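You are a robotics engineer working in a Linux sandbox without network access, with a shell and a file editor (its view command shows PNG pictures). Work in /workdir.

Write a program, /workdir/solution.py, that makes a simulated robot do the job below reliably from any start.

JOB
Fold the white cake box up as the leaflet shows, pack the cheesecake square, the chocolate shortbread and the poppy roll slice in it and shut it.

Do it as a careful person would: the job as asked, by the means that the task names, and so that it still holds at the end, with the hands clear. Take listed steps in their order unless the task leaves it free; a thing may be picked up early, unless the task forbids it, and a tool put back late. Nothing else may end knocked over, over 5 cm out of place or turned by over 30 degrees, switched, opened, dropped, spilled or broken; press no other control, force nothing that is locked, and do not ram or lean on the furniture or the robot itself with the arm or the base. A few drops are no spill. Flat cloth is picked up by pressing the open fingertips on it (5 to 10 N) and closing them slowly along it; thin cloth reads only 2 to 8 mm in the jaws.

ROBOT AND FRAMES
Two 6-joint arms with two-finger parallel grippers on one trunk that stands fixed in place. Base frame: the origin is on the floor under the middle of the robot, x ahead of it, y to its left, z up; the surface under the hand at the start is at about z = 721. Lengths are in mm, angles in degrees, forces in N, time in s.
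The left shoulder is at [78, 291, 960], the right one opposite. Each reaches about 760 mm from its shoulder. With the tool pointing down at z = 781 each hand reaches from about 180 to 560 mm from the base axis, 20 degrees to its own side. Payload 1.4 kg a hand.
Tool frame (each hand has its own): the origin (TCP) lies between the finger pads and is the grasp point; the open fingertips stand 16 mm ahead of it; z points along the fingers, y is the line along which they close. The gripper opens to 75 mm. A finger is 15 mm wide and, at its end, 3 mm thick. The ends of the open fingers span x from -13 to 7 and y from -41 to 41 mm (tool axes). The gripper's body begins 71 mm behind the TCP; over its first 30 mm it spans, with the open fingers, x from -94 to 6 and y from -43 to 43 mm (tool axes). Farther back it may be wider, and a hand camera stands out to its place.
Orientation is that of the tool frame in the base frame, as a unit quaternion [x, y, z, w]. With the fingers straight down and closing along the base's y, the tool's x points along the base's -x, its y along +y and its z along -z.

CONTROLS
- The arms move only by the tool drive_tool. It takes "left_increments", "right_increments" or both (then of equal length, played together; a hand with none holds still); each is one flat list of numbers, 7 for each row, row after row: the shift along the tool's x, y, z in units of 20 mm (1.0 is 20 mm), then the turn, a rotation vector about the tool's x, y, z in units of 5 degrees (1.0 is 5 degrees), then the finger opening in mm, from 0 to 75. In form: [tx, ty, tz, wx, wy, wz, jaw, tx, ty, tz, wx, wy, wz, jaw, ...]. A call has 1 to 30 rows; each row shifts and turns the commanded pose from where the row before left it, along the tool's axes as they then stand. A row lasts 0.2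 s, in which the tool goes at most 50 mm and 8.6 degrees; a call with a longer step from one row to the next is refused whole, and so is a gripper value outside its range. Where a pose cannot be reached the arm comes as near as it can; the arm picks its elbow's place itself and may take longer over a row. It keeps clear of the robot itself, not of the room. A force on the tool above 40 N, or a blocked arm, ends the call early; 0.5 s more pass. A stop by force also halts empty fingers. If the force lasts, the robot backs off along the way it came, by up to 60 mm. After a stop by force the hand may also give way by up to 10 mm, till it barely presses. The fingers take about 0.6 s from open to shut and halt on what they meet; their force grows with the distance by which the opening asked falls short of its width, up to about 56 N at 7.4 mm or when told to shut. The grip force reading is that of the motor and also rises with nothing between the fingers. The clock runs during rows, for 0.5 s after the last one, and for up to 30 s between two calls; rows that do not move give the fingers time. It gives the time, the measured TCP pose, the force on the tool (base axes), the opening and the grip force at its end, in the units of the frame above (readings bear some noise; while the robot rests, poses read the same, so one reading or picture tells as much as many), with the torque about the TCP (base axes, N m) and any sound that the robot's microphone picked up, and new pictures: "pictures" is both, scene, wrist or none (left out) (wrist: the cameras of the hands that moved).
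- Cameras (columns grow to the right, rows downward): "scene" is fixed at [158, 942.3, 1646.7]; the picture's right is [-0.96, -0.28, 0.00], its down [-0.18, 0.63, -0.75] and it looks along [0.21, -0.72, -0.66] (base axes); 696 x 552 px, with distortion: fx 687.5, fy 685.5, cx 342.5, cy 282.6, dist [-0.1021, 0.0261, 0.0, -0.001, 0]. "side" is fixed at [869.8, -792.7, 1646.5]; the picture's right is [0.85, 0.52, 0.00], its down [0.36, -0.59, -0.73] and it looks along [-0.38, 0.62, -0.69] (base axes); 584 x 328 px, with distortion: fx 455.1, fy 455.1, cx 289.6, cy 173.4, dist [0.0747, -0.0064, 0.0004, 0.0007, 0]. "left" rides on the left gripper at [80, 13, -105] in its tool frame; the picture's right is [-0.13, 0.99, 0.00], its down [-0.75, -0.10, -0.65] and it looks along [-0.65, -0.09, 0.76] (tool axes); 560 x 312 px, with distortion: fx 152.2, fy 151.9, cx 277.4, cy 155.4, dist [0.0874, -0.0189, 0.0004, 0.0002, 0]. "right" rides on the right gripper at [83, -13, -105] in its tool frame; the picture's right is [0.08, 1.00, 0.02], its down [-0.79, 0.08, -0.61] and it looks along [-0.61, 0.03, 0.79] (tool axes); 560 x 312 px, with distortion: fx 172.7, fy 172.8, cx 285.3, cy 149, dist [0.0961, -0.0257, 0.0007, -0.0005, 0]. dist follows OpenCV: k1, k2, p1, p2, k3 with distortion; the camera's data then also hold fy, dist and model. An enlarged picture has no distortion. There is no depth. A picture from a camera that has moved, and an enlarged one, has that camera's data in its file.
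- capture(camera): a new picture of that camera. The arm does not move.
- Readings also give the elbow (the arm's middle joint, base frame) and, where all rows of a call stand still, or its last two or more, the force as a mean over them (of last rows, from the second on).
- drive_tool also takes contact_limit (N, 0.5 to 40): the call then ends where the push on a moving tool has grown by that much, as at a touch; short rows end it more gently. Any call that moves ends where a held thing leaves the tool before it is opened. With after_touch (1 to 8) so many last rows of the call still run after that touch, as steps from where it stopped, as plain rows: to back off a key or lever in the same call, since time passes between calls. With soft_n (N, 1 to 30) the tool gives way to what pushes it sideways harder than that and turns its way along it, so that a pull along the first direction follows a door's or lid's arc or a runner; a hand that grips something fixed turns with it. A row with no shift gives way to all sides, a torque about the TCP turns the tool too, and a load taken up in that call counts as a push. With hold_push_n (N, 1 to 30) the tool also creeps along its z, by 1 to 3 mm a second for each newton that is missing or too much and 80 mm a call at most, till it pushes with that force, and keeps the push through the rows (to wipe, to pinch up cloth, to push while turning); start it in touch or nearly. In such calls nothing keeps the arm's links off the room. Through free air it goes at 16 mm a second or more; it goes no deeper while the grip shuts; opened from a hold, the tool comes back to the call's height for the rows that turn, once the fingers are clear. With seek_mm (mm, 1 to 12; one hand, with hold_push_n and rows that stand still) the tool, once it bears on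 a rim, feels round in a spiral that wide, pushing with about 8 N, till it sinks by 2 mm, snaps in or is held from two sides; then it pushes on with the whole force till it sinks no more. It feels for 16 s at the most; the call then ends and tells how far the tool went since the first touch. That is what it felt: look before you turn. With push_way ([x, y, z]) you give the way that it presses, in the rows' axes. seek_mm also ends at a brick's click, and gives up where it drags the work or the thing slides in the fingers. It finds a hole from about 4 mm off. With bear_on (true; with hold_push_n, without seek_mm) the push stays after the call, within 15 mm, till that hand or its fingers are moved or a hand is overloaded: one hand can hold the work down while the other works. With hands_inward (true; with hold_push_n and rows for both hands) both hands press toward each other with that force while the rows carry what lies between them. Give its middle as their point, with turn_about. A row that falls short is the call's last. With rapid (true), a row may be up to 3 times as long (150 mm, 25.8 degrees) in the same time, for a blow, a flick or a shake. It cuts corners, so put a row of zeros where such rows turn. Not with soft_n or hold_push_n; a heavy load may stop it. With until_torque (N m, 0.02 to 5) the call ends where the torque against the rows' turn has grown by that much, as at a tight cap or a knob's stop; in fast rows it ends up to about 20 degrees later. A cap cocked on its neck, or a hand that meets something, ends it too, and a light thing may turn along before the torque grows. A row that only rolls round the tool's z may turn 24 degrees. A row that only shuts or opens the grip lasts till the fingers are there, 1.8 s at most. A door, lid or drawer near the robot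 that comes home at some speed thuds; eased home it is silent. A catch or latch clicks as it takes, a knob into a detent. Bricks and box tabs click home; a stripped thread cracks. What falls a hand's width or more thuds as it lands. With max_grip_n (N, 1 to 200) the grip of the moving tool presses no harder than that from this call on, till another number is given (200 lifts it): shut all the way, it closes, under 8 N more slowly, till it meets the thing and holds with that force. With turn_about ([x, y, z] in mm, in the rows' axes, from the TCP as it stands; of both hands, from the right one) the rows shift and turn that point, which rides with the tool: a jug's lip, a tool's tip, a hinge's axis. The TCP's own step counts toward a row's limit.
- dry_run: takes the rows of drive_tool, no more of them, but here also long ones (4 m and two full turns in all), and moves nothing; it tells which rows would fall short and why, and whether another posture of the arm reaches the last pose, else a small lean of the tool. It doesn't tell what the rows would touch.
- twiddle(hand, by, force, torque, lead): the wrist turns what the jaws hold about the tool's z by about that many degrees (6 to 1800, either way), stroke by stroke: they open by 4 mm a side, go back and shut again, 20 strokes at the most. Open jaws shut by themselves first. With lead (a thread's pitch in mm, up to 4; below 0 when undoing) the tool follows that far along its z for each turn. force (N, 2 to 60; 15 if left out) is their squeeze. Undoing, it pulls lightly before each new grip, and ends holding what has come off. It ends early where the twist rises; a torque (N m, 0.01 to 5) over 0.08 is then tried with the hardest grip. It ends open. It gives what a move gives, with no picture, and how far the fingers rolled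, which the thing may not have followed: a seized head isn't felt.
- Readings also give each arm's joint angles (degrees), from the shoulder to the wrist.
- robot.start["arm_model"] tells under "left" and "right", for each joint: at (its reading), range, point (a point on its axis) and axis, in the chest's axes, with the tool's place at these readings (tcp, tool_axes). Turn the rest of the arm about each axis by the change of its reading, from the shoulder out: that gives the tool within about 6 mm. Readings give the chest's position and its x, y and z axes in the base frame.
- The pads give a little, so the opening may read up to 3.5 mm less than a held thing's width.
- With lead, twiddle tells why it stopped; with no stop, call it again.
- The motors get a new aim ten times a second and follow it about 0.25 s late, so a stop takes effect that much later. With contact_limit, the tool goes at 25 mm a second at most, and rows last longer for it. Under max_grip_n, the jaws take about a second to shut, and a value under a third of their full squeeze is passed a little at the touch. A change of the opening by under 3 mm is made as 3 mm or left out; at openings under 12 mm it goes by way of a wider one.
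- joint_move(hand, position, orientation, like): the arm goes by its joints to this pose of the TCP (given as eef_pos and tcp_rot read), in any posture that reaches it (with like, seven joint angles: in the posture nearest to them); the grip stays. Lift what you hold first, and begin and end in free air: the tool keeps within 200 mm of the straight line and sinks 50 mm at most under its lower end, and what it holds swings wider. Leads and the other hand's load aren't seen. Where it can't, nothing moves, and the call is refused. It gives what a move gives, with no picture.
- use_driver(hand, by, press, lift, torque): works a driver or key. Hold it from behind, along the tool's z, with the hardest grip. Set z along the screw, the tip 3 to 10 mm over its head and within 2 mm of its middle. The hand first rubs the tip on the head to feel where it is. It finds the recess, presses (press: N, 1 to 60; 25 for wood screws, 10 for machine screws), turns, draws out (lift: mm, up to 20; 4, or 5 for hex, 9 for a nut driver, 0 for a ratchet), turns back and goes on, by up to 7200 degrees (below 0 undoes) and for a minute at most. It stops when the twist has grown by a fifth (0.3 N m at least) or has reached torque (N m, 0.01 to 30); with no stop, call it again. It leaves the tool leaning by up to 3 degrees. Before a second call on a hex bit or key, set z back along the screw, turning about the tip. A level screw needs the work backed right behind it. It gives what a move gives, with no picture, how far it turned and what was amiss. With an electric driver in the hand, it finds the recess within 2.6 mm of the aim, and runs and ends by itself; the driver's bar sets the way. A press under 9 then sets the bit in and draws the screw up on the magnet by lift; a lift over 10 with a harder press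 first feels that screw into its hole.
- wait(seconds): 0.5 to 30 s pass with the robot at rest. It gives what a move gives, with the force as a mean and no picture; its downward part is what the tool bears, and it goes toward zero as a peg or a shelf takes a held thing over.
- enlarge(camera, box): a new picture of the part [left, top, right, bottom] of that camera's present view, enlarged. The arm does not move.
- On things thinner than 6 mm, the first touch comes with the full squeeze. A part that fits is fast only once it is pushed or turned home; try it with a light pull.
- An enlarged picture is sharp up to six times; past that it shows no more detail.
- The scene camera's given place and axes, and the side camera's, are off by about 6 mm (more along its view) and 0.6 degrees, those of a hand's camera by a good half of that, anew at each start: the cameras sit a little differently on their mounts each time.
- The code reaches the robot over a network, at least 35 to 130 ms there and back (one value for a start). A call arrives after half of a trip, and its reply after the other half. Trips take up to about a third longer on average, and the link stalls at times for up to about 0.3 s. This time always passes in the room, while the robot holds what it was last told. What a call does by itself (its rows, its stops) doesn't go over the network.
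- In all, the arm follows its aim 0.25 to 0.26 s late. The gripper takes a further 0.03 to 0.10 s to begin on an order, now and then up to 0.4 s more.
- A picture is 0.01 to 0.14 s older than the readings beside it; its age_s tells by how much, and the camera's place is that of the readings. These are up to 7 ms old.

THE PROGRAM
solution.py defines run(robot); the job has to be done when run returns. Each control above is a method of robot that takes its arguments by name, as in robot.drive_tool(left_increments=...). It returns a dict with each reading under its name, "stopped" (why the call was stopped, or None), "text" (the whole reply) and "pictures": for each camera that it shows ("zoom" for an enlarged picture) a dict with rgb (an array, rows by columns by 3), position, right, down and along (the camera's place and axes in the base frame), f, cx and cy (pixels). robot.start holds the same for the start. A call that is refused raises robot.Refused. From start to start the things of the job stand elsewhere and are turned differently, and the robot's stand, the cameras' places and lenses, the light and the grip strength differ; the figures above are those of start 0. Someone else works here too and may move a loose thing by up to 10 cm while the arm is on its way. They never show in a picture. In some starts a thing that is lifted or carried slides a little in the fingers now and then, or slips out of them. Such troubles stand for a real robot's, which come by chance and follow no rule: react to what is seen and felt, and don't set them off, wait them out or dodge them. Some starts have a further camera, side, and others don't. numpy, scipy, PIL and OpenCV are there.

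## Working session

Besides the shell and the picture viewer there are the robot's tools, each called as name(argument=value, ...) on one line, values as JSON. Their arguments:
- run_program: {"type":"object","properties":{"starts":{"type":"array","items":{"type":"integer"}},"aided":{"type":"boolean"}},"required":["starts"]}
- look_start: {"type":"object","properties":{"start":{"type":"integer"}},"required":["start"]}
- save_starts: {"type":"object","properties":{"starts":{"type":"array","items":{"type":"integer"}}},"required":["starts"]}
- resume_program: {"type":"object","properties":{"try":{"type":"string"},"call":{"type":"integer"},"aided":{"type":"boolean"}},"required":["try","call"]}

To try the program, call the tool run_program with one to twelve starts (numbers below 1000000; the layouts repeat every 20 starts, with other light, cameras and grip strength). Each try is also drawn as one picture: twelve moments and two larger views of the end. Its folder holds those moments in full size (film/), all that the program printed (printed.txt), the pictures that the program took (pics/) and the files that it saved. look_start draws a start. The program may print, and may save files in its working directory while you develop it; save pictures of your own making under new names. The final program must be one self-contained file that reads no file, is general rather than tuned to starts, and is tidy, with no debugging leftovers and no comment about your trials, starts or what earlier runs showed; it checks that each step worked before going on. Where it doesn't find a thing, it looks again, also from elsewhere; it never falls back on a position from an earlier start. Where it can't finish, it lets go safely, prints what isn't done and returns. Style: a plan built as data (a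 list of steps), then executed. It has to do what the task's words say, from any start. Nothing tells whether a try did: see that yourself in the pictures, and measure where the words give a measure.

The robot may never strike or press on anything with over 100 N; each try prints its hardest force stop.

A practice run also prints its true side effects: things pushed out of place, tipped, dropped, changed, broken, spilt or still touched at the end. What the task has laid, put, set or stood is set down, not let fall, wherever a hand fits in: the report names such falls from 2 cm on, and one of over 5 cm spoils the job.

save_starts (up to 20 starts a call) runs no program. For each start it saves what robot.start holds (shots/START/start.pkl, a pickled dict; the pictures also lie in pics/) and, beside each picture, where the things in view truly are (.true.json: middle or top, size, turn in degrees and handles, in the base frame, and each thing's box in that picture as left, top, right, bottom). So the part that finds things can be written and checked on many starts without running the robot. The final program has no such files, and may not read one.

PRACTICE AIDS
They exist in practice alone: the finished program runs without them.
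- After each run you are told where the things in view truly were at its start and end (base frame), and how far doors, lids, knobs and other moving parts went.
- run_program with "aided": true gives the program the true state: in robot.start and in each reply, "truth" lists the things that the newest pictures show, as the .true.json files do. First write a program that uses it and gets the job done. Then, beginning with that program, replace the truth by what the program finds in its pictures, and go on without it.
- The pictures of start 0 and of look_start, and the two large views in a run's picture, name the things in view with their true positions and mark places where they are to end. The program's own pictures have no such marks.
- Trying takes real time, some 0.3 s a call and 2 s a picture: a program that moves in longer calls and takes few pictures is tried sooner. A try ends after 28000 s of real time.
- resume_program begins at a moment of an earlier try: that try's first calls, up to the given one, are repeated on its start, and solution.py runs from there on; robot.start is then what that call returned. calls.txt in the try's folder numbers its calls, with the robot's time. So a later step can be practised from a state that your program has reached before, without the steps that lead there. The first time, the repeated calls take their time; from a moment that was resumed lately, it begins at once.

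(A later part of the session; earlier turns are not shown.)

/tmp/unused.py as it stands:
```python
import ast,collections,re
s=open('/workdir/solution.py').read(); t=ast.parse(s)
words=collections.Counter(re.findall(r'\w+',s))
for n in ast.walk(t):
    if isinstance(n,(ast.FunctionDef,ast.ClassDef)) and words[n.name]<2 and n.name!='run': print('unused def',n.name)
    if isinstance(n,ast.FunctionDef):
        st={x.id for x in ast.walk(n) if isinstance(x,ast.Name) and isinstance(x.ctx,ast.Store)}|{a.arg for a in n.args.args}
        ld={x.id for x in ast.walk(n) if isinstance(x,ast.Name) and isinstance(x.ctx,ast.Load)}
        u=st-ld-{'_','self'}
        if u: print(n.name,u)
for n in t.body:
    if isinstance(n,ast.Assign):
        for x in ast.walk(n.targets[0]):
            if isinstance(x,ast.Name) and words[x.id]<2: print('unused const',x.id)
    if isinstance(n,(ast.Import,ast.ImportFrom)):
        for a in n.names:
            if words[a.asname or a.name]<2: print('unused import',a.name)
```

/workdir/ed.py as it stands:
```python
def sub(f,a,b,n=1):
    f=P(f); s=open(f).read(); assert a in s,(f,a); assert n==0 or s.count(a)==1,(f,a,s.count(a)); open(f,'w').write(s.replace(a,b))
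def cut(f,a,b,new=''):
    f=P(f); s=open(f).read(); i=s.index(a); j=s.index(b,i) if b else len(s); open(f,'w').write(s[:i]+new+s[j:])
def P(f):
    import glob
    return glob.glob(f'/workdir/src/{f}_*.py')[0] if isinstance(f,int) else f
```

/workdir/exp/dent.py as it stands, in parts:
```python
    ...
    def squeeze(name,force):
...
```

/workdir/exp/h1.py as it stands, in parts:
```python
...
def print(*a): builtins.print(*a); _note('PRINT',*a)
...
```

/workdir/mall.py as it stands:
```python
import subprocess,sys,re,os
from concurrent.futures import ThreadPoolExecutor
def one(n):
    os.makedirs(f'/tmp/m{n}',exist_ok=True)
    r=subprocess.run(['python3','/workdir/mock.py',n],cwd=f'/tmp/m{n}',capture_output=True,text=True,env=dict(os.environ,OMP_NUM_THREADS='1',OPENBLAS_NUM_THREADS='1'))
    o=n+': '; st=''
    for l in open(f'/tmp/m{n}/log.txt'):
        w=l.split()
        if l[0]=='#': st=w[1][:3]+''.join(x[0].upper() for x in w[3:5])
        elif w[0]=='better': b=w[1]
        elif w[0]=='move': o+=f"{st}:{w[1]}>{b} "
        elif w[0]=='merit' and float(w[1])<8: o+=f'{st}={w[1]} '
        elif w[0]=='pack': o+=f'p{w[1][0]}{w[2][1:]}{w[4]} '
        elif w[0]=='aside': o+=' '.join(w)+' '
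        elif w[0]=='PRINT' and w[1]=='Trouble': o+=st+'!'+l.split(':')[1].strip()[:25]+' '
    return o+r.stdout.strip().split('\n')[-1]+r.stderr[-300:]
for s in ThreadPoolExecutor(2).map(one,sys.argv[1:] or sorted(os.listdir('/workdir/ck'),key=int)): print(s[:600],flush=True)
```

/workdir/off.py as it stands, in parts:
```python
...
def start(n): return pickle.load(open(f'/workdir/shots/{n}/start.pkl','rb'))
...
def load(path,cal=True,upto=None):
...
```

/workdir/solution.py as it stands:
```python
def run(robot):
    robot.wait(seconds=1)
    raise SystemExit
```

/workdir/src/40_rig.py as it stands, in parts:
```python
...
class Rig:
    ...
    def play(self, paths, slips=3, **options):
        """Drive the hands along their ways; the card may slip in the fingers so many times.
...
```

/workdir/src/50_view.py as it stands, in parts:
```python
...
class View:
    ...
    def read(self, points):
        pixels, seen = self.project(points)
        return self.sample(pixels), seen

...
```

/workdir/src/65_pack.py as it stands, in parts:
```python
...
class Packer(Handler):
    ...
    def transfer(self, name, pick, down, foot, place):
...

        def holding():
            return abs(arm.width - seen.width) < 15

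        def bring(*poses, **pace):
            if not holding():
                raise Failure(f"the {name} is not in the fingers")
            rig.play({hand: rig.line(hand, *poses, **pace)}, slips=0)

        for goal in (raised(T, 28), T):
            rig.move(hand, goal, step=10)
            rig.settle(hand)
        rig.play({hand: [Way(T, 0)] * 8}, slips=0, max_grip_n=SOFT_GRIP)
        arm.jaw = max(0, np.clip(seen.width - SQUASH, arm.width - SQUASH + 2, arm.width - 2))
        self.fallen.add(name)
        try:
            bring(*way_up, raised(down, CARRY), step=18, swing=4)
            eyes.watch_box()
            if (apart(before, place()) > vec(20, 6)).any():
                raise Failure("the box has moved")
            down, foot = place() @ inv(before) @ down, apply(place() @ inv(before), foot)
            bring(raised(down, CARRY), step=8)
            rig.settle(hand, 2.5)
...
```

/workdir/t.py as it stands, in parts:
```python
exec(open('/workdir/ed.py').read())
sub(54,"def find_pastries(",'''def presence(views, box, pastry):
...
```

View /workdir/pics/m.png

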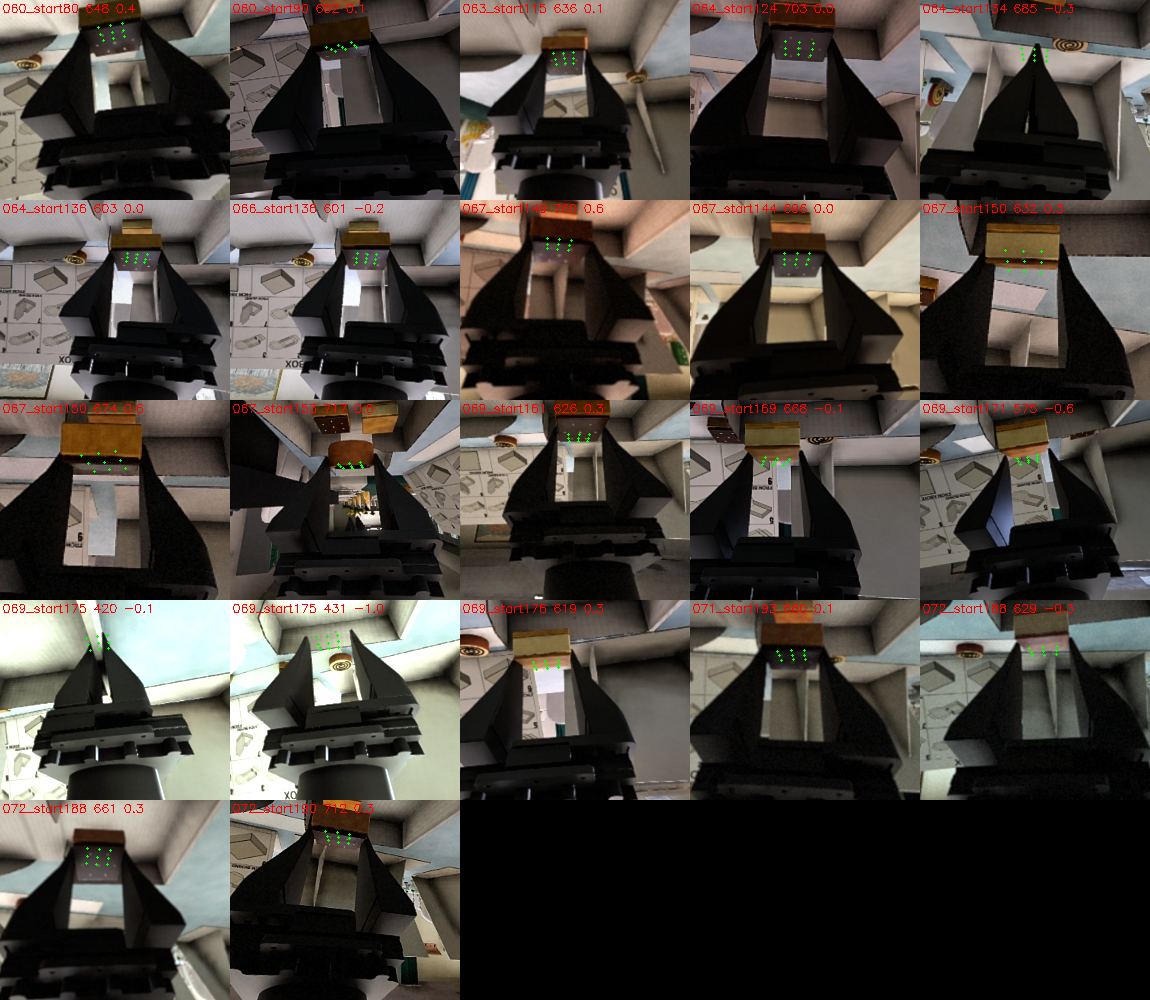

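```bash
cd /workdir && cat grips.py; cat exp/dbg.py | head -60; grep -n "def read" -A16 src/20_arm.py
```

```text
import glob,re,sys
for p in sorted(glob.glob('/workdir/runs/'+sys.argv[1]+'/log.txt')):
    o=p.split('/')[3][4:]+' '; cur=None
    for l in open(p):
        if l.startswith('inspect'):
            if cur: o+=fmt(cur)
            cur=[float(l.split()[-1])]
        m=re.search(r' w([\d.]+) g(\d+) (che|cho|pop)\[(.*?)\]t(\d+)',l)
        if m and cur is not None: cur.append((m[3],float(m[1]),int(m[2]),int(m[5]),m[4].split()[2]))
        fmt=lambda c: f"{c[1][0]}{c[1][1]:.0f}-{c[1][1]-min(x[1] for x in c[1:]):.0f}g{max(x[2] for x in c[1:])}t{max(x[3] for x in c[1:])} " if len(c)>1 else '- '
    if cur: o+=fmt(cur)
    print(o)
import pickle,time,traceback
np.set_printoptions(precision=1,suppress=True,linewidth=200,legacy='1.25')
LOG=open('log.txt','w')
import builtins
def note(*a): builtins.print(*[np.round(x,1) if isinstance(x,float) else x for x in a],file=LOG,flush=True)
SH={'left side':'sF','right side':'sN','left front ear':'feF','right front ear':'feN','left back ear':'beF','right back ear':'beN','front wall':'fw','wall top':'wt','inner wall':'iw','back wall':'bw','lid':'lid','left lid wing':'wF','right lid wing':'wN','lid flap':'fl'}
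def myname(n): return n.replace('left','far').replace('right','near').replace('lid ','')
AB={myname(k):v for k,v in SH.items()}
LAST={}; TRUE={'box':Box(np.eye(4))}
def soak(r):
    b=TRUE['box']; T=b.T; f=dict(b.folds)
    for t in r.get('truth') or []:
        if t['name']=='white cake box': T=pose(t['centre'],rot(Z,t['yaw']-180)); TRUE['tilt']=t['tilt']
        elif t['name'][15:] in SH and 'now' in t: f[myname(t['name'][15:])]=t['now']
        elif 'box' not in t['name']: TRUE[t['name']]=t
    b=Box(T,f)
    for t in r.get('truth') or []:
        if t['name']=='white cake box lid' and not any(u['name'].endswith('back wall') for u in r['truth']):
            a=np.arange(0,100,1.); b=b.folded({'back wall':a[np.argmin([np.linalg.norm(b.folded({'back wall':x}).at('lid',0,-227.6)-t['centre']) for x in a])]})
    TRUE['box']=b
LAST2={}
def tstr(full=False,L=LAST):
    b=TRUE['box']; s=''
    for k,v in [('box',"[%.0f,%.0f,%.0f]y%.0ft%s"%(*b.T[:3,3],heading(b.T[:3,0]),TRUE.get('tilt')))]+[(AB[n],'=%d'%round(b.folds[n])) for n in AB]+[(n[:4],'[%.0f,%.0f,%.0f]'%tuple(p) if abs(p).max()<90 else '=0') for n in PASTRIES if n in TRUE for p in [apply(inv(b.T),TRUE[n]['centre'])]]:
        if L.get(k,'=0')!=v or (full and v!='=0'): s+=k+v+' '
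        L[k]=v
    return s
DBG={'on':True,'n':0,'views':[],'looks':[],'eyes':None}
def trace(rig,paths):
    r=rig.reply; o=f"    #{DBG['n']}"; e=DBG['eyes']; Bi=inv(e.box.T) if e and e.box else np.eye(4)
    f=lambda v:'['+' '.join('%.0f'%x for x in v)+']'
    for h in paths:
        a=rig.arms[h]; p=apply(Bi@a.pose,TIP)
        o+=f" {h[0]}{f(p)} e{f(p-apply(Bi@a.goal,TIP))} w{a.width:.1f}"+(f" g{a.grip:.0f}" if a.grip>1 else '')
        for n in PASTRIES:
            if r.get('truth') and n in TRUE and a.width<62 and 'G' in DBG:
                c=apply(DBG['G'],vec(*TRUE[n]['centre'])-TRUE['box'].T[2,3]*Z)-apply(a.pose,BITE)
                if np.linalg.norm(c)<30: o+=f" {n[:3]}{f(c)}t{TRUE[n].get('tilt')}"
    ex={k:v for k,v in r.items() if v is not None and not k.startswith(('left_','right_','chest','left joints','right joints')) and k not in('text','time','pictures','truth','arm_model','stops so far') and not MOCK}
    note(o,tstr(L=LAST2) if r.get('truth') else '',str(ex).replace('out of reach, approached as far as the arm can','OOR')[:130] if ex else '')
class Counted:
    def __init__(s,robot): s.r=robot; s.start=robot.start; s.Refused=robot.Refused; soak(s.start)
    def __getattr__(s,k):
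        def f(**a): DBG['n']+=1; r=getattr(s.r,k)(**a); soak(r); return r
        return f
_vi=View.__init__
def _init(s,picture,room,arm=None,palette=None):
    table=room.table; _vi(s,picture,room,arm,palette); s.id=len(DBG['views']); b=TRUE['box']
    p=dict(picture); p['rgb']=cv2.imencode('.png',np.asarray(p['rgb']))[1]
    DBG['views'].append((p,table,arm and (arm.name,arm.q,arm.way,arm.push),b.T,b.folds,DBG['n']))
View.__init__=_init
def xyw(b): return np.r_[b.T[:3,3],heading(b.T[:3,0])]
def dump(rig,eyes,**more):
    S={k:v for k,v in rig.robot.start.items() if k!='pictures'}
    pickle.dump(dict(start=S,views=DBG['views'],looks=DBG['looks'],errors={h:a.errors for h,a in rig.arms.items()},table=rig.room.table,
        box=eyes.box and (eyes.box.T,eyes.box.folds),true={k:v for k,v in TRUE.items() if k!='box'},**more),open('d.pkl','wb'))
MOCK=[]
_aim=Arm.aim
def aim(s,way):
    q,spare=s.ik(way.pose)
80:    def read(self, reply):
81-        self.reading = pose(reply[self.name + "_eef_pos"],
82-                            Rotation.from_quat(reply[self.name + "_tcp_rot"]).as_matrix())
83-        q = np.radians(np.array(reply[self.name + "_joint angles"])[JOINTS])
84-        T, J = self.jacobian(q)
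85-        q = q + np.linalg.pinv(J[:3]) @ (self.reading[:3, 3] - T[:3, 3])
86-        self.way = np.clip(self.way + (q - self.q) / BACKLASH, -1, 1)
87-        self.q = q
88-        self.width = reply[self.name + "_width"]
89-        self.grip = reply[self.name + "_grasp_force"]
90-
91-    def links(self, q):
92-        """Tool pose, and a point and the axis of each joint; q may be a stack."""
93-        d = np.moveaxis(q - SQUARE, -1, 0)
94-        axes = (-self.side * Z, Y, Y, Y, self.side * Z, -self.side * X)
95-        bones = (*self.bones[:4], np.zeros(3), self.bones[4])
96-        R, p = np.eye(3), np.broadcast_to(self.foot, q.shape[:-1] + (3,))
```

```bash
cd /workdir && grep -E "#(66[6-9]|67[0-8]|73[4-9]|74[0-6]|76[3-9]|77[0-5]) " runs/072_start190/log.txt | cut -c1-190; grep -h -B1 -A2 "held thing" runs/0{69,71}*/log.txt | grep -B1 -A2 -E "w[34][0-9]\..*held thing" | cut -c1-170 | head -50
```

```text
    #666 l[269 -57 5] e[-1 -1 -2] w74.9  
    #667 l[266 -54 3] e[-4 2 -4] w74.9  
    #668 l[267 -54 4] e[-3 1 -3] w47.0 g7 che[5 1 -1]t0  
    #669 l[34 -35 89] e[-2 0 -5] w43.0 g5 che[2 0 -8]t22 chee[37,-35,89]  
    #673 l[34 -34 89] e[-1 1 -4] w43.0 g5 che[3 -0 -8]t22 chee=0  
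    #674 l[35 -35 93] e[-1 0 -1] w43.0 g5 che[2 0 -7]t22  
    #675 l[36 -37 9] e[1 -2 3] w43.2 g6 che[5 -0 -5]t0 chee[41,-37,12]  
    #676 l[36 -37 8] e[0 -2 2] w62.2  
    #677 l[33 -34 91] e[-3 1 -3] w62.2 chee[40,-37,12]  
    #734 l[116 -371 36] e[-1 -1 1] w74.9  
    #735 l[117 -371 35] e[-1 -1 0] w74.9  
    #736 l[117 -372 10] e[-0 -2 3] w74.9  
    #737 l[115 -369 4] e[-2 0 -3] w74.9  
    #738 l[117 -371 7] e[-1 -1 0] w74.9  
    #739 l[116 -370 3] e[-2 -0 -4] w48.7 g2 pop[5 -4 1]t2  
    #740 l[103 -340 85] e[103 -368 -11] w41.8  {'stopped': 'stopped in row 7 (left hand): the held thing left the tool; the commanded pose is now the measured one', 'stopped in 
    #743 l[118 -368 10] e[-0 2 4] w41.8  
    #744 l[118 -368 11] e[0 2 4] w41.8  
    #745 l[108 -359 73] e[-1 3 -10] w41.8  
    #746 r[-56 -538 187] e[-0 0 0] w59.3  
    #763 l[94 -342 8] e[1 -1 2] w74.6  
    #764 l[92 -340 4] e[-1 1 -2] w74.6  
    #765 l[92 -340 4] e[-2 1 -2] w45.6 g3 pop[2 -2 -1]t3 box[374,189,718]y-7t0 chee[41,-37,12] choc[-40,-39,12]  
    #766 l[-4 27 93] e[-4 -1 -2] w39.1 g4 pop[-1 -2 -2]t2 box[375,192,718]y-8t0 chee[42,-38,12] choc[-39,-39,12]  
    #770 l[-1 27 93] e[-1 -1 -2] w39.1 g3 pop[-1 -2 -2]t3  
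    #771 l[-2 28 7] e[-2 -1 -0] w39.1 g3 pop[-1 -2 -2]t2 popp[-2,27,13]  
    #772 l[-2 27 7] e[-2 -1 -0] w55.2 pop[-1 -2 -3]t0 popp[-2,27,12]  
    #773 l[1 28 91] e[1 -1 -4] w55.2  
    #678 r[194 -184 3] e[-2 -1 -3] w51.5 g11 pop[3 1 1]t0  
    #679 r[187 -182 83] e[187 -215 -12] w45.4 g5 pop[2 3 -10]t1  {'stopped': 'stopped in row 8 (right hand): the held thing left the tool; the commanded pose is now the m
    #682 r[195 -182 13] e[-1 1 7] w45.4 g5 pop[4 1 -9]t0  
PRINT Trouble on trying to pack the poppy roll slice: stopped in row 8 (right hand): the held thing left the tool; the commanded pose is now the measured one
--
    #651 l[157 50 4] e[-1 0 -2] w46.4 g2 cho[8 -4 -2]t0  
    #652 l[75 17 89] e[109 52 -5] w38.0  {'stopped': 'stopped in row 12 (left hand): the held thing left the tool; the commanded pose is now the measured one', 'stopped i
    #655 l[171 46 20] e[14 -5 14] w38.0  
PRINT Trouble on trying to pack the chocolate shortbread: stopped in row 12 (left hand): the held thing left the tool; the commanded pose is now the measured one
--
    #686 l[163 -41 6] e[2 -0 1] w48.8 g3 cho[-0 -2 -2]t0  
    #687 l[103 -35 87] e[137 -0 -7] w41.8  {'stopped': 'stopped in row 10 (left hand): the held thing left the tool; the commanded pose is now the measured one', 'stopped
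    #690 l[164 -43 18] e[3 -2 13] w41.8  
PRINT Trouble on trying to pack the chocolate shortbread: stopped in row 10 (left hand): the held thing left the tool; the commanded pose is now the measured one
--
    #379 r[84 -276 1] e[2 -0 1] w71.3 g12 wF=17  
    #380 r[85 -270 33] e[18 6 16] w45.3 box[338,180,723]y-5t1 wF=36  {'stopped': 'stopped in row 17 (right hand): the held thing left the tool; the commanded pose is now 
    #383 l[-106 158 188] e[-2 -1 -2] w44.6 r[65 -280 16] e[-2 -4 -1] w46.8 bw=-6  
    #385 r[84 -275 5] e[-2 1 -1] w74.7 box[337,181,723]y-5t1 wF=27  
--
    #723 l[7 394 3] e[-4 -0 -3] w50.5 g24  
    #724 l[8 393 70] e[8 360 -24] w43.7  {'stopped': 'stopped in row 5 (left hand): the held thing left the tool; the commanded pose is now the measured one', 'stopped in
    #727 l[10 397 33] e[-2 3 27] w44.0  
PRINT Trouble on trying to pack the poppy roll slice: stopped in row 5 (left hand): the held thing left the tool; the commanded pose is now the measured one
--
    #748 l[8 395 6] e[-1 0 -0] w50.5 g5  
    #749 l[6 391 59] e[6 359 -35] w43.7  {'stopped': 'stopped in row 5 (left hand): the held thing left the tool; the commanded pose is now the measured one', 'stopped in
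    #752 l[9 398 33] e[-1 3 27] w44.0 g1  
PRINT Trouble on trying to pack the poppy roll slice: stopped in row 5 (left hand): the held thing left the tool; the commanded pose is now the measured one
--
    #772 l[8 394 5] e[-2 -1 -1] w50.4 g24  
    #773 l[10 393 69] e[10 361 -25] w42.4  {'stopped': 'stopped in row 5 (left hand): the held thing left the tool; the commanded pose is now the measured one', 'stopped 
    #776 l[8 397 33] e[-1 2 27] w42.6 g1  
PRINT Trouble on trying to pack the poppy roll slice: stopped in row 5 (left hand): the held thing left the tool; the commanded pose is now the measured one
--
    #796 l[8 395 5] e[-1 -0 -1] w50.0 g11  
    #797 l[9 393 62] e[9 361 -32] w43.3  {'stopped': 'stopped in row 5 (left hand): the held thing left the tool; the commanded pose is now the measured one', 'stopped in
    #800 l[8 397 26] e[-2 2 20] w43.8 g7  
PRINT Trouble on trying to pack the poppy roll slice: stopped in row 5 (left hand): the held thing left the tool; the commanded pose is now the measured one
--
    #819 l[9 395 6] e[-1 -0 0] w50.0 g6  
    #820 l[9 392 62] e[9 360 -32] w42.8  {'stopped': 'stopped in row 5 (left hand): the held thing left the tool; the commanded pose is now the measured one', 'stopped in
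    #823 l[8 397 26] e[-1 2 20] w43.8 g6  
PRINT Trouble on trying to pack the poppy roll slice: stopped in row 5 (left hand): the held thing left the tool; the commanded pose is now the measured one
--
    #841 l[9 394 5] e[-1 -0 -0] w50.0 g6  
    #842 l[8 390 64] e[8 358 -31] w42.8  {'stopped': 'stopped in row 5 (left hand): the held thing left the tool; the commanded pose is now the measured one', 'stopped in
    #845 l[10 396 26] e[-0 2 20] w43.8 g5  
PRINT Trouble on trying to pack the poppy roll slice: stopped in row 5 (left hand): the held thing left the tool; the commanded pose is now the measured one
--
```

```bash
cd /workdir && grep -hE " w[34][0-9]\.[0-9]( g[0-9]+)? (che|cho|pop)\[" runs/0{68,69,70,71,72}*/log.txt | grep -oE " w[34][0-9]\.[0-9]( g[0-9]+)? (che|cho|pop)" | awk '{print (NF==3?$2:"g0")}' | sort | uniq -c | sort -k2.2n | paste -s; grep -HE " w[34][0-9]\.[0-9]( g1)? (che|cho|pop)\[" runs/0{68,69,70,71,72}*/log.txt | cut -c6-130 | head -20; grep -h "^inspect" -A6 runs/071_start194/log.txt | head -0; python3 - <<'E'
import glob,pickle
g=[pickle.load(open(f,'rb'))[h+'_grasp_force'] for f in glob.glob('/workdir/shots/*/start.pkl')[:40] for h in('left','right')]
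print(sorted(g))
E
```

```text
      1 g1	      1 g13	      1 g19	      3 g10	      3 g11	      4 g0	      5 g7	      5 g9	      6 g8	     20 g6	     43 g2	     49 g5	    105 g3	    144 g4
071_start185/log.txt:    #685 l[154 35 6] e[1 -0 1] w48.2 cho[3 -1 -5]t0  
071_start191/log.txt:    #604 l[149 77 4] e[-2 1 -2] w48.0 cho[3 -3 0]t0  
071_start194/log.txt:    #642 r[73 -479 4] e[1 1 -1] w48.4 g1 che[-4 0 -3]t0  
072_start187/log.txt:    #359 r[157 -197 19] e[5 1 13] w42.4 che[-8 -1 -19]t2 lid=0  
072_start187/log.txt:    #361 r[157 -197 19] e[5 1 13] w42.4 che[-8 -1 -19]t2  
[0.0, 0.0, 0.0, 0.0, 0.0, 0.0, 0.0, 0.0, 0.0, 0.0, 0.0, 0.0, 0.0, 0.0, 0.0, 0.0, 0.1, 0.1, 0.1, 0.1, 0.1, 0.1, 0.1, 0.1, 0.1, 0.1, 0.1, 0.1, 0.1, 0.1, 0.1, 0.1, 0.1, 0.1, 0.1, 0.1, 0.2, 0.2, 0.2, 0.3]
```

```bash
cd /workdir && python3 - <<'E'
exec(open('/workdir/ed.py').read())
sub(65,'''        def holding():
            return abs(arm.width - seen.width) < 15
''','''        def squeeze():
            rig.play({hand: [Way(arm.goal, 0)] * 8}, slips=0, max_grip_n=SOFT_GRIP)
            arm.jaw = max(0, np.clip(seen.width - SQUASH, arm.width - SQUASH + 2, arm.width - 2))

        def holding():
            if arm.grip < 1.2:
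                squeeze()
            return abs(arm.width - seen.width) < 15
''')
sub(65,'''        rig.play({hand: [Way(T, 0)] * 8}, slips=0, max_grip_n=SOFT_GRIP)
        arm.jaw = max(0, np.clip(seen.width - SQUASH, arm.width - SQUASH + 2, arm.width - 2))
        self.fallen.add(name)''','''        squeeze()
        self.fallen.add(name)''')
E
sed -n 130,216p src/40_rig.py; ./mk 'calls=1500' && time python3 mall.py 2>&1 | sed 's/[a-z]*[A-Z][A-Z]*:[0-9.]*>[0-9.]* /m/g' | cut -c1-150
```

```text
        return self.play({hand: [Way(arm.goal, opening, arm.push)] * rows}, **options)

    def settle(self, hand, tolerance=1.5, tries=2):
        """Take out what friction has left of the way to the goal."""
        arm = self.arms[hand]
        for _ in range(tries):
            if np.linalg.norm(apply(arm.pose, TIP) - apply(arm.goal, TIP)) < tolerance:
                break
            e = arm.q_goal + arm.bend(arm.q_goal) - arm.q - arm.bend(arm.q, arm.way)
            matters = np.abs(e) * np.linalg.norm(arm.jacobian(arm.q, TIP)[1][:3], axis=0) > .6
            arm.trim = arm.trim + np.where(matters, e, 0)
            arm.lead = np.where(matters & (e * arm.lead < 0), .6 * np.sign(e), arm.lead)
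            self.play({hand: [Way(arm.goal, arm.jaw, arm.push)]})
        arm.trim = np.zeros(6)

    def sweep(self, hand, poses, jaw):
        """The balls of an arm at each of some poses."""
        arm = self.arms[hand]
        return arm.balls(arm.ik(poses)[0], jaw)

    def body(self, hand):
        arm = self.arms[hand]
        return arm.balls(np.array([arm.q, arm.ik(arm.command)[0]]), arm.width)

    def gaps(self, hand, q, jaw):
        """An arm's distance from the other arm, from the robot's body and from all else."""
        p, r = self.arms[hand].balls(q, jaw)
        free = np.min([p[..., 2] - self.room.table, self.room.from_things(p),
                       self.clutter.query(p, distance_upper_bound=100)[0]], 0)
        return vec(gap((p, r), self.body(self.other(hand))), from_body(self.arms[hand], q, jaw).min(), (free - r).min())

    def route(self, hand, goal):
        """Joint angles along a free way to a pose, or None."""
        arm, here, random = self.arms[hand], self.arms[hand].goal, self.random
        gaps = partial(self.gaps, hand, jaw=max(arm.width, arm.jaw))
        wanted = np.minimum(gaps(arm.ik([here, goal])[0]) - 2, vec(ARM_GAP + 15, 15, 22))
        tries = [[]] + [[raised(T, max(0, top - T[2, 3])) for T in (here, goal)]
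                        for top in max(here[2, 3], goal[2, 3]) + vec(0, 30, 60, 100, 150)]
        for k in range(240):
            shift = random.normal(size=3) * (20 + k / 3) + vec(0, arm.side * k / 3, 40)
            via = pose(shift) @ blend(here, goal, random.uniform())
            tries.append([[via], [raised(here, 50), via, raised(goal, 50)],
                          [pose(shift) @ here, pose(shift) @ goal]][k % 3])
        best, shortfall = None, 8
        for poses in tries:
            knots, spare = arm.ik([here, *poses, goal])
            if shortfall > 0 and (spare[1:-1] > 4).all():
                q = np.vstack([np.linspace(a, b, 2 + int(np.abs((b - a) / np.radians([2, 2, 2, 3, 3, 4])).max()))[1:]
                               for a, b in zip(knots, knots[1:])])
                if (lack := (wanted - gaps(q)).max()) < shortfall:
                    best, shortfall = q, lack
        return best

    def travel(self, hand, goal, jaw=None):
        """Go through free air; the other arm makes room where it has to."""
        arm = self.arms[hand]
        if gap(self.sweep(hand, [goal], 75), self.body(self.other(hand))) < ARM_GAP - 5:
            self.park(self.other(hand))
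        q = self.route(hand, goal)
        if q is None and not self.arms[self.other(hand)].push.any():
            self.park(self.other(hand))
            q = self.route(hand, goal)
        if q is None:
            raise Failure(f"the {hand} hand has no free way")
        ways = [Way(T, arm.jaw, FREE) for T in arm.fk(q[1::2])]
        return self.play({hand: ways + [Way(goal, arm.jaw if jaw is None else jaw, FREE)] * 2})

    def park(self, hand):
        arm = self.arms[hand]
        for x, y, z in ((200, 40, 190), (180, 0, 230), (160, 90, 200)):
            goal = placed(vec(*arm.foot[:2], self.room.table) + [x, arm.side * y, z], downward(180 - 25 * arm.side, -10))
            if max(apart(arm.goal, goal)) < 3:
                return
            q = self.route(hand, goal)
            if q is not None:
                return self.play({hand: [Way(T, arm.jaw, FREE) for T in (*arm.fk(q[1::2]), goal)]})
        raise Failure(f"the {hand} hand cannot get out of the way")

    def retreat(self):
        """Let go of everything and draw the hands back."""
        for hand, arm in self.arms.items():
            T, holding = arm.goal, arm.grip > 2 and arm.width > .6
            with suppress(Failure):
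                self.play({hand: [Way(T, arm.width + 18 * holding)] * 3}, max_grip_n=200)
            with suppress(Failure):
                if T[2, 3] < self.room.table + 85:
                    self.move(hand, raised(backed(T, 12), 12), raised(backed(T, 20), 60), step=12)
0: pl48,36 pl24,12 pr16,16 calls 356 sim 755 cpu 11
1: mpl32,32 pr28,24 pr24,24 calls 367 sim 794 cpu 13
2: mmmmmmpl8,8 pl32,8 pl4,4 mcalls 405 sim 853 cpu 23
3: mmmpl28,28 pr12,12 pr28,28 calls 384 sim 834 cpu 14
4: aside poppy roll slice right [ 540. -420. 727.] mmpl42,36 pr24,24 pr24,24 calls 390 sim 824 cpu 14
5: mmmmmmmpl44,36 pl36,8 pr50,40 mcalls 420 sim 911 cpu 21
6: mpl20,20 pl24,24 pr24,24 calls 366 sim 781 cpu 11
7: mmpr16,16 pl24,24 pl32,32 mcalls 378 sim 823 cpu 14
8: mpl40,36 pr12,12 pl46,40 calls 368 sim 799 cpu 12
9: mmmmmmmmpr48,28 mpr36,12 pl40,40 mcalls 437 sim 941 cpu 44
10: mmmmmpl48,24 mpl46,12 pr20,20 calls 405 sim 861 cpu 18
11: mmmmpl48,36 mpl48,28 pr24,24 mcalls 399 sim 834 cpu 19
12: mmpl36,36 pl28,28 pr28,28 calls 369 sim 784 cpu 12
13: mmmmmmpr24,24 pr32,8 pl48,40 calls 404 sim 860 cpu 18
14: mmmmmmmpr12,12 pr8,8 pl28,28 calls 414 sim 880 cpu 18
15: mmmpr24,24 pl16,16 pl40,40 mcalls 386 sim 825 cpu 15
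16: mpl20,20 pl24,12 pl32,32 calls 361 sim 785 cpu 12
17: mmmmpl46,36 pl32,12 pr32,32 mcalls 397 sim 856 cpu 18
18: mmmpl36,36 pl20,16 pr24,24 calls 377 sim 787 cpu 13
19: mmmpl24,24 pr36,20 pr28,28 calls 376 sim 812 cpu 12
real	2m56.375s
user	5m16.778s
sys	0m14.828s
```

```bash
cd /workdir && cp -r src old/src_074; cat mkck3.py; cp -r ck /tmp/ck_bak; time python3 mkck3.py 071_start180 071_start182 071_start184 071_start185 071_start189 071_start191 071_start193 071_start197 072_start187 072_start188 072_start190 072_start194 | cut -c1-150
```

```text
from off import *
import os
RUNS={n:f'049_start{20+n}' for n in range(12)}; RUNS.update({13:'050_start33',15:'056_start35',17:'056_start37',19:'056_start39'}); RUNS.update({n%20:f'057_start{n}' for n in (42,45,49,54,56,58)})
for a in sys.argv[1:]: RUNS={int(a.split('start')[1])%20:a for a in sys.argv[1:]}
def one(n):
  try:
    d=load('runs/'+RUNS[n],True,0); looks=getattr(d,'looks',None); n0=looks[0][0][0] if looks else len(d.raw); S=[d.view(i) for i in range(n0)]
    ck=os.path.exists(f'ck/{n}') and pickle.loads(zlib.decompress(open(f'ck/{n}','rb').read()))
    if getattr(d,'cks',None):
        ck=next(x for k in sorted(d.cks) for x in [pickle.loads(zlib.decompress(d.cks[k]))] if x['box']); ck.update(stage=1,n=0)
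    rig,eyes=restore(n,zlib.compress(pickle.dumps(ck)))
    eyes.chart(S,fit(S,Box(ck['box'][0]),{},(18,12,8,5,3,2),list(d.arms.values()))[0])
    ck.update(heights=eyes.heights,depth=np.float16(rig.room.depth),pastries={k:tuple(p) for k,p in eyes.pastries.items()}); open(f'ck/{n}','wb').write(zlib.compress(pickle.dumps(ck)))
    I=flip(topview(rig,eyes),1)[:,:340].copy(); cv2.line(I,(0,214-42),(340,214-42),(0,0,0)); cv2.putText(I,f'{n} ({len(eyes.pastries)})',(5,205),0,.6,(255,255,255),2); return I
  except Exception as e: print(n,repr(e))
from multiprocessing import Pool
cv2.setNumThreads(1)
sheet([I for I in Pool(2).map(one,sorted(RUNS)) if I is not None],4)
real	0m48.372s
user	1m30.968s
sys	0m3.526s
```

View /workdir/pics/m.png

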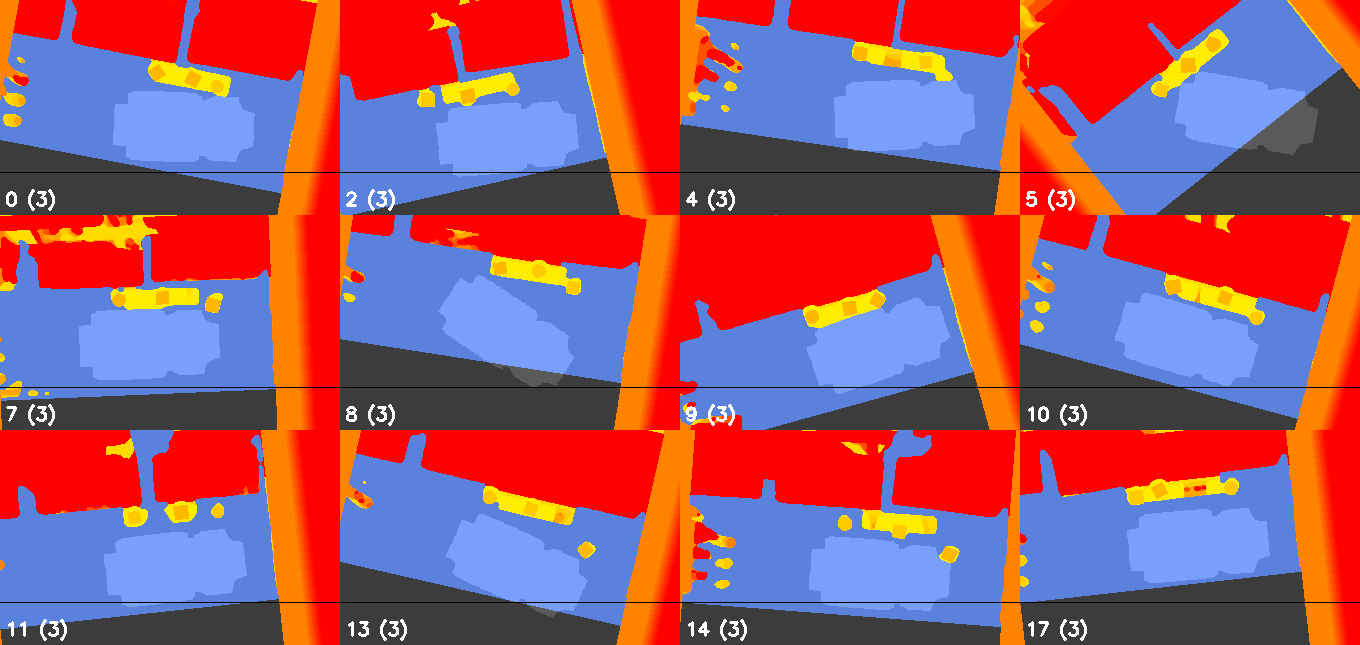

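```bash
cd /workdir && ./mkfinal && python3 /tmp/unused.py; head -40 solution.py; grep -nE "open\(|pickle|truth|note|trace" solution.py
```

```text
2250 lines
"""Fold a cake box from its flat blank, pack three pastries in it and shut it.

make_plan() lists the steps in the leaflet's order and run() carries them out. Where things lie and
how far each crease is folded is taken from the cameras after every step; a step that has not
worked is done again. Lengths are in millimetres, angles in degrees and forces in newtons.
"""
import re
from collections import namedtuple
from contextlib import suppress
from copy import copy
from functools import partial
from itertools import combinations, product

import cv2
import numpy as np
from scipy.ndimage import distance_transform_edt, map_coordinates
from scipy.spatial import cKDTree
from scipy.spatial.distance import cdist
from scipy.spatial.transform import Rotation

HANDS = ("left", "right")
X, Y, Z = np.eye(3)


# ---------------------------------------------------------------- geometry

def vec(*a):
    return np.array(a, float)


def unit(v):
    v = np.asarray(v, float)
    return v / (np.linalg.norm(v) or 1.)


def skew(a):
    return np.array([[0, -a[2], a[1]], [a[2], 0, -a[0]], [-a[1], a[0], 0]])


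def rot(axis, deg):
53:    s, c = np.linalg.norm(w), (np.trace(R) - 1) / 2
173:    """Kinematics of one arm, with the errors between its readings and the truth."""
377:def trace_edges(step=5.):
404:EDGES = trace_edges()
```

run_program(starts=[200,201,202,203,204,205,206,207,208,209,210,211], aided=false)

```text
start 200: the program ran to its end; ended at 1110 s after 734 calls; force stops 0; side effects: none; picture: runs/074_start200/film.png
truly, at the start (base frame, mm): white cake box middle [351.0, 98.0, 722.0], turned 177.0 degrees; cheesecake square middle [565.0, 123.0, 735.0], turned -146.0 degrees; white cake box inside top [351.0, 97.0, 723.0], turned 177.0 degrees; chocolate shortbread middle [541.0, -19.0, 734.0], turned 62.0 degrees; poppy roll slice middle [508.0, -118.0, 733.0], turned -67.0 degrees; white cake box lid middle [340.0, -129.0, 722.0], turned to 0.0 degrees (shut 90.0, open 0.0); white cake box back wall middle [345.0, -18.0, 722.0], turned to -0.0 degrees (shut 90.0, open 0.0); white cake box right lid wing middle [236.0, -128.0, 722.0], turned to 0.0 degrees (shut 90.0, open 0.0); white cake box right back ear middle [234.0, -11.0, 722.0], turned to 0.0 degrees (shut 90.0, open 0.0); white cake box left lid wing middle [443.0, -138.0, 722.0], turned to 0.0 degrees (shut 90.0, open 0.0); white cake box right side middle [239.0, 104.0, 722.0], turned to 0.0 degrees (shut 90.0, open 0.0); white cake box lid flap middle [334.0, -237.0, 722.0], turned to 0.0 degrees (shut 90.0, open 0.0); white cake box front wall middle [357.0, 214.0, 722.0], turned to -0.0 degrees (shut 90.0, open 0.0); white cake box left back ear middle [457.0, -22.0, 722.0], turned to 0.0 degrees (shut 90.0, open 0.0); white cake box right front ear middle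 [245.0, 220.0, 722.0], turned to -0.0 degrees (shut 90.0, open 0.0); white cake box wall top middle [358.0, 242.0, 722.0], turned to -0.0 degrees (shut 90.0, open 0.0)
truly, at the end (base frame, mm): white cake box middle [372.0, 129.0, 722.0], turned 179.0 degrees; cheesecake square middle [406.0, 92.0, 735.0], turned -92.0 degrees; white cake box inside top [372.0, 128.0, 723.0], turned 179.0 degrees; chocolate shortbread middle [337.0, 95.0, 734.0], turned 89.0 degrees; poppy roll slice middle [369.0, 163.0, 733.0], turned 16.0 degrees; white cake box right front ear middle [316.0, 217.0, 748.0], turned to 89.6 degrees (shut 90.0, open 0.0); white cake box wall top middle [373.0, 216.0, 774.0], turned to 87.9 degrees (shut 90.0, open 0.0); white cake box lid flap middle [373.0, 210.0, 755.0], turned to 88.2 degrees (shut 90.0, open 0.0); white cake box front wall middle [373.0, 219.0, 748.0], turned to 89.5 degrees (shut 90.0, open 0.0); white cake box inner wall middle [373.0, 213.0, 749.0], turned to 91.3 degrees (shut 90.0, open 0.0); fork middle [133.0, -510.0, 768.0], turned -11.0 degrees; white cake box right lid wing middle [292.0, 128.0, 755.0], turned to 96.3 degrees (shut 90.0, open 0.0); white cake box right side middle [286.0, 130.0, 748.0], turned to 90.1 degrees (shut 90.0, open 0.0); white cake box left front ear middle [430.0, 215.0, 748.0], turned to 89.6 degrees (shut 90.0, open 0.0); white cake box lid middle [372.0, 123.0, 776.0], turned to 91.5 degrees (shut 90.0, open 0.0); white cake box left lid wing middle [452.0, 126.0, 755.0], turned to 95.4 degrees (shut 90.0, open 0.0)
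truly, parts that move: white cake box lid turns from 90 (shut) to 0 (open) degrees: 0 at the start, -3 to 91.5 on the way, 91.5 at the end; white cake box back wall turns from 90 (shut) to 0 (open) degrees: -0 at the start, -5.3 to 90.5 on the way, 87.7 at the end; white cake box right lid wing turns from 90 (shut) to 0 (open) degrees: 0 at the start, 0 to 164.5 on the way, 96.3 at the end; white cake box right back ear turns from 90 (shut) to 0 (open) degrees: 0 at the start, -28.6 to 159.9 on the way, 89.5 at the end; white cake box left lid wing turns from 90 (shut) to 0 (open) degrees: 0 at the start, 0 to 163.3 on the way, 95.4 at the end; white cake box right side turns from 90 (shut) to 0 (open) degrees: 0 at the start, 0 to 153 on the way, 90.1 at the end; white cake box lid flap turns from 90 (shut) to 0 (open) degrees: 0 at the start, 0 to 120 on the way, 88.2 at the end; white cake box front wall turns from 90 (shut) to 0 (open) degrees: -0 at the start, -0 to 90.3 on the way, 89.5 at the end
The box is folded, packed and shut.

start 201: the program ran to its end; ended at 1054 s after 680 calls; force stops 0; side effects: none; picture: runs/074_start201/film.png
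truly, at the start (base frame, mm): white cake box middle [369.0, -15.0, 712.0], turned -176.0 degrees; cheesecake square middle [559.0, 89.0, 725.0], turned -57.0 degrees; white cake box inside top [369.0, -16.0, 713.0], turned -176.0 degrees; chocolate shortbread middle [583.0, -20.0, 723.0], turned -81.0 degrees; poppy roll slice middle [581.0, -111.0, 723.0], turned -71.0 degrees; white cake box right back ear middle [264.0, -136.0, 712.0], turned to 0.0 degrees (shut 90.0, open 0.0); white cake box back wall middle [376.0, -130.0, 712.0], turned to -0.0 degrees (shut 90.0, open 0.0); white cake box right side middle [257.0, -22.0, 712.0], turned to 0.0 degrees (shut 90.0, open 0.0); white cake box right lid wing middle [280.0, -252.0, 712.0], turned to 0.0 degrees (shut 90.0, open 0.0); white cake box lid middle [383.0, -242.0, 712.0], turned to 0.0 degrees (shut 90.0, open 0.0); white cake box wall top middle [359.0, 129.0, 712.0], turned to -0.0 degrees (shut 90.0, open 0.0); white cake box inner wall middle [358.0, 157.0, 712.0], turned to -0.0 degrees (shut 90.0, open 0.0); white cake box front wall middle [361.0, 101.0, 712.0], turned to -0.0 degrees (shut 90.0, open 0.0); white cake box right front ear middle [250.0, 95.0, 712.0], turned to -0.0 degrees (shut 90.0, open 0.0); white cake box left back ear middle [487.0, -122.0, 712.0], turned to 0.0 degrees (shut 90.0, open 0.0); white cake box left lid wing middle [486.0, -239.0, 712.0], turned to 0.0 degrees (shut 90.0, open 0.0)
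truly, at the end (base frame, mm): white cake box middle [357.0, 155.0, 712.0], turned -179.0 degrees; cheesecake square middle [391.0, 121.0, 725.0], turned -89.0 degrees; white cake box inside top [357.0, 153.0, 713.0], turned -179.0 degrees; chocolate shortbread middle [319.0, 121.0, 723.0], turned -89.0 degrees; poppy roll slice middle [354.0, 187.0, 723.0], turned -9.0 degrees; white cake box wall top middle [355.0, 242.0, 764.0], turned to 87.9 degrees (shut 90.0, open 0.0); white cake box right front ear middle [299.0, 241.0, 737.0], turned to 89.6 degrees (shut 90.0, open 0.0); white cake box lid flap middle [355.0, 236.0, 744.0], turned to 88.1 degrees (shut 90.0, open 0.0); white cake box front wall middle [355.0, 244.0, 738.0], turned to 89.5 degrees (shut 90.0, open 0.0); white cake box inner wall middle [355.0, 239.0, 739.0], turned to 91.3 degrees (shut 90.0, open 0.0); white cake box right lid wing middle [277.0, 151.0, 744.0], turned to 97.5 degrees (shut 90.0, open 0.0); white cake box right side middle [271.0, 153.0, 738.0], turned to 91.4 degrees (shut 90.0, open 0.0); white cake box left front ear middle [411.0, 243.0, 737.0], turned to 89.6 degrees (shut 90.0, open 0.0); white cake box lid middle [357.0, 149.0, 765.0], turned to 91.7 degrees (shut 90.0, open 0.0); white cake box left lid wing middle [437.0, 155.0, 744.0], turned to 97.5 degrees (shut 90.0, open 0.0); fork middle [337.0, -596.0, 757.0], turned 6.0 degrees
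truly, parts that move: white cake box right back ear turns from 90 (shut) to 0 (open) degrees: 0 at the start, -22.1 to 157.5 on the way, 89.6 at the end; white cake box back wall turns from 90 (shut) to 0 (open) degrees: -0 at the start, -5 to 90.5 on the way, 87.7 at the end; white cake box right side turns from 90 (shut) to 0 (open) degrees: 0 at the start, 0 to 150.1 on the way, 91.4 at the end; white cake box right lid wing turns from 90 (shut) to 0 (open) degrees: 0 at the start, 0 to 166.7 on the way, 97.5 at the end; white cake box lid turns from 90 (shut) to 0 (open) degrees: 0 at the start, -3 to 91.7 on the way, 91.7 at the end; white cake box wall top turns from 90 (shut) to 0 (open) degrees: -0 at the start, -0 to 101 on the way, 87.9 at the end; white cake box inner wall turns from 90 (shut) to 0 (open) degrees: -0 at the start, -0 to 107.9 on the way, 91.3 at the end; white cake box front wall turns from 90 (shut) to 0 (open) degrees: -0 at the start, -0 to 90.3 on the way, 89.5 at the end
The box is folded, packed and shut.

start 202: the program ran to its end; ended at 1173 s after 736 calls; force stops 0; side effects: none; picture: runs/074_start202/film.png
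truly, at the start (base frame, mm): white cake box middle [308.0, 171.0, 714.0], turned -174.0 degrees; cheesecake square middle [480.0, 250.0, 727.0], turned 11.0 degrees; white cake box inside top [308.0, 169.0, 715.0], turned -174.0 degrees; chocolate shortbread middle [465.0, 411.0, 722.0], turned 90.0 degrees; poppy roll slice middle [507.0, 70.0, 725.0], turned -1.0 degrees; white cake box back wall middle [319.0, 55.0, 714.0], turned to -0.0 degrees (shut 90.0, open 0.0); white cake box right back ear middle [208.0, 45.0, 714.0], turned to 0.0 degrees (shut 90.0, open 0.0); white cake box lid middle [330.0, -56.0, 714.0], turned to 0.0 degrees (shut 90.0, open 0.0); white cake box right lid wing middle [228.0, -70.0, 714.0], turned to 0.0 degrees (shut 90.0, open 0.0); white cake box inner wall middle [291.0, 342.0, 714.0], turned to -0.0 degrees (shut 90.0, open 0.0); white cake box wall top middle [294.0, 314.0, 714.0], turned to -0.0 degrees (shut 90.0, open 0.0); white cake box front wall middle [297.0, 286.0, 714.0], turned to -0.0 degrees (shut 90.0, open 0.0); white cake box right side middle [196.0, 160.0, 714.0], turned to 0.0 degrees (shut 90.0, open 0.0); white cake box left back ear middle [430.0, 67.0, 714.0], turned to 0.0 degrees (shut 90.0, open 0.0); white cake box left lid wing middle [434.0, -50.0, 714.0], turned to 0.0 degrees (shut 90.0, open 0.0); white cake box left front ear middle [408.0, 297.0, 714.0], turned to -0.0 degrees (shut 90.0, open 0.0)
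truly, at the end (base frame, mm): white cake box middle [324.0, 193.0, 714.0], turned -173.0 degrees; cheesecake square middle [362.0, 162.0, 727.0], turned 8.0 degrees; white cake box inside top [324.0, 192.0, 715.0], turned -173.0 degrees; chocolate shortbread middle [295.0, 152.0, 724.0], turned 96.0 degrees; poppy roll slice middle [320.0, 218.0, 725.0], turned -30.0 degrees; white cake box wall top middle [313.0, 280.0, 766.0], turned to 88.4 degrees (shut 90.0, open 0.0); white cake box lid flap middle [314.0, 273.0, 748.0], turned to 88.7 degrees (shut 90.0, open 0.0); white cake box right front ear middle [256.0, 272.0, 740.0], turned to 89.6 degrees (shut 90.0, open 0.0); white cake box front wall middle [313.0, 282.0, 740.0], turned to 89.5 degrees (shut 90.0, open 0.0); fork middle [351.0, -408.0, 759.0], turned 13.0 degrees; white cake box inner wall middle [313.0, 277.0, 740.0], turned to 90.8 degrees (shut 90.0, open 0.0); white cake box left front ear middle [369.0, 287.0, 739.0], turned to 89.6 degrees (shut 90.0, open 0.0); white cake box lid middle [325.0, 187.0, 768.0], turned to 90.9 degrees (shut 90.0, open 0.0); white cake box right lid wing middle [245.0, 181.0, 747.0], turned to 97.0 degrees (shut 90.0, open 0.0); white cake box right side middle [238.0, 182.0, 740.0], turned to 89.2 degrees (shut 90.0, open 0.0); white cake box left lid wing middle [404.0, 202.0, 747.0], turned to 96.9 degrees (shut 90.0, open 0.0)
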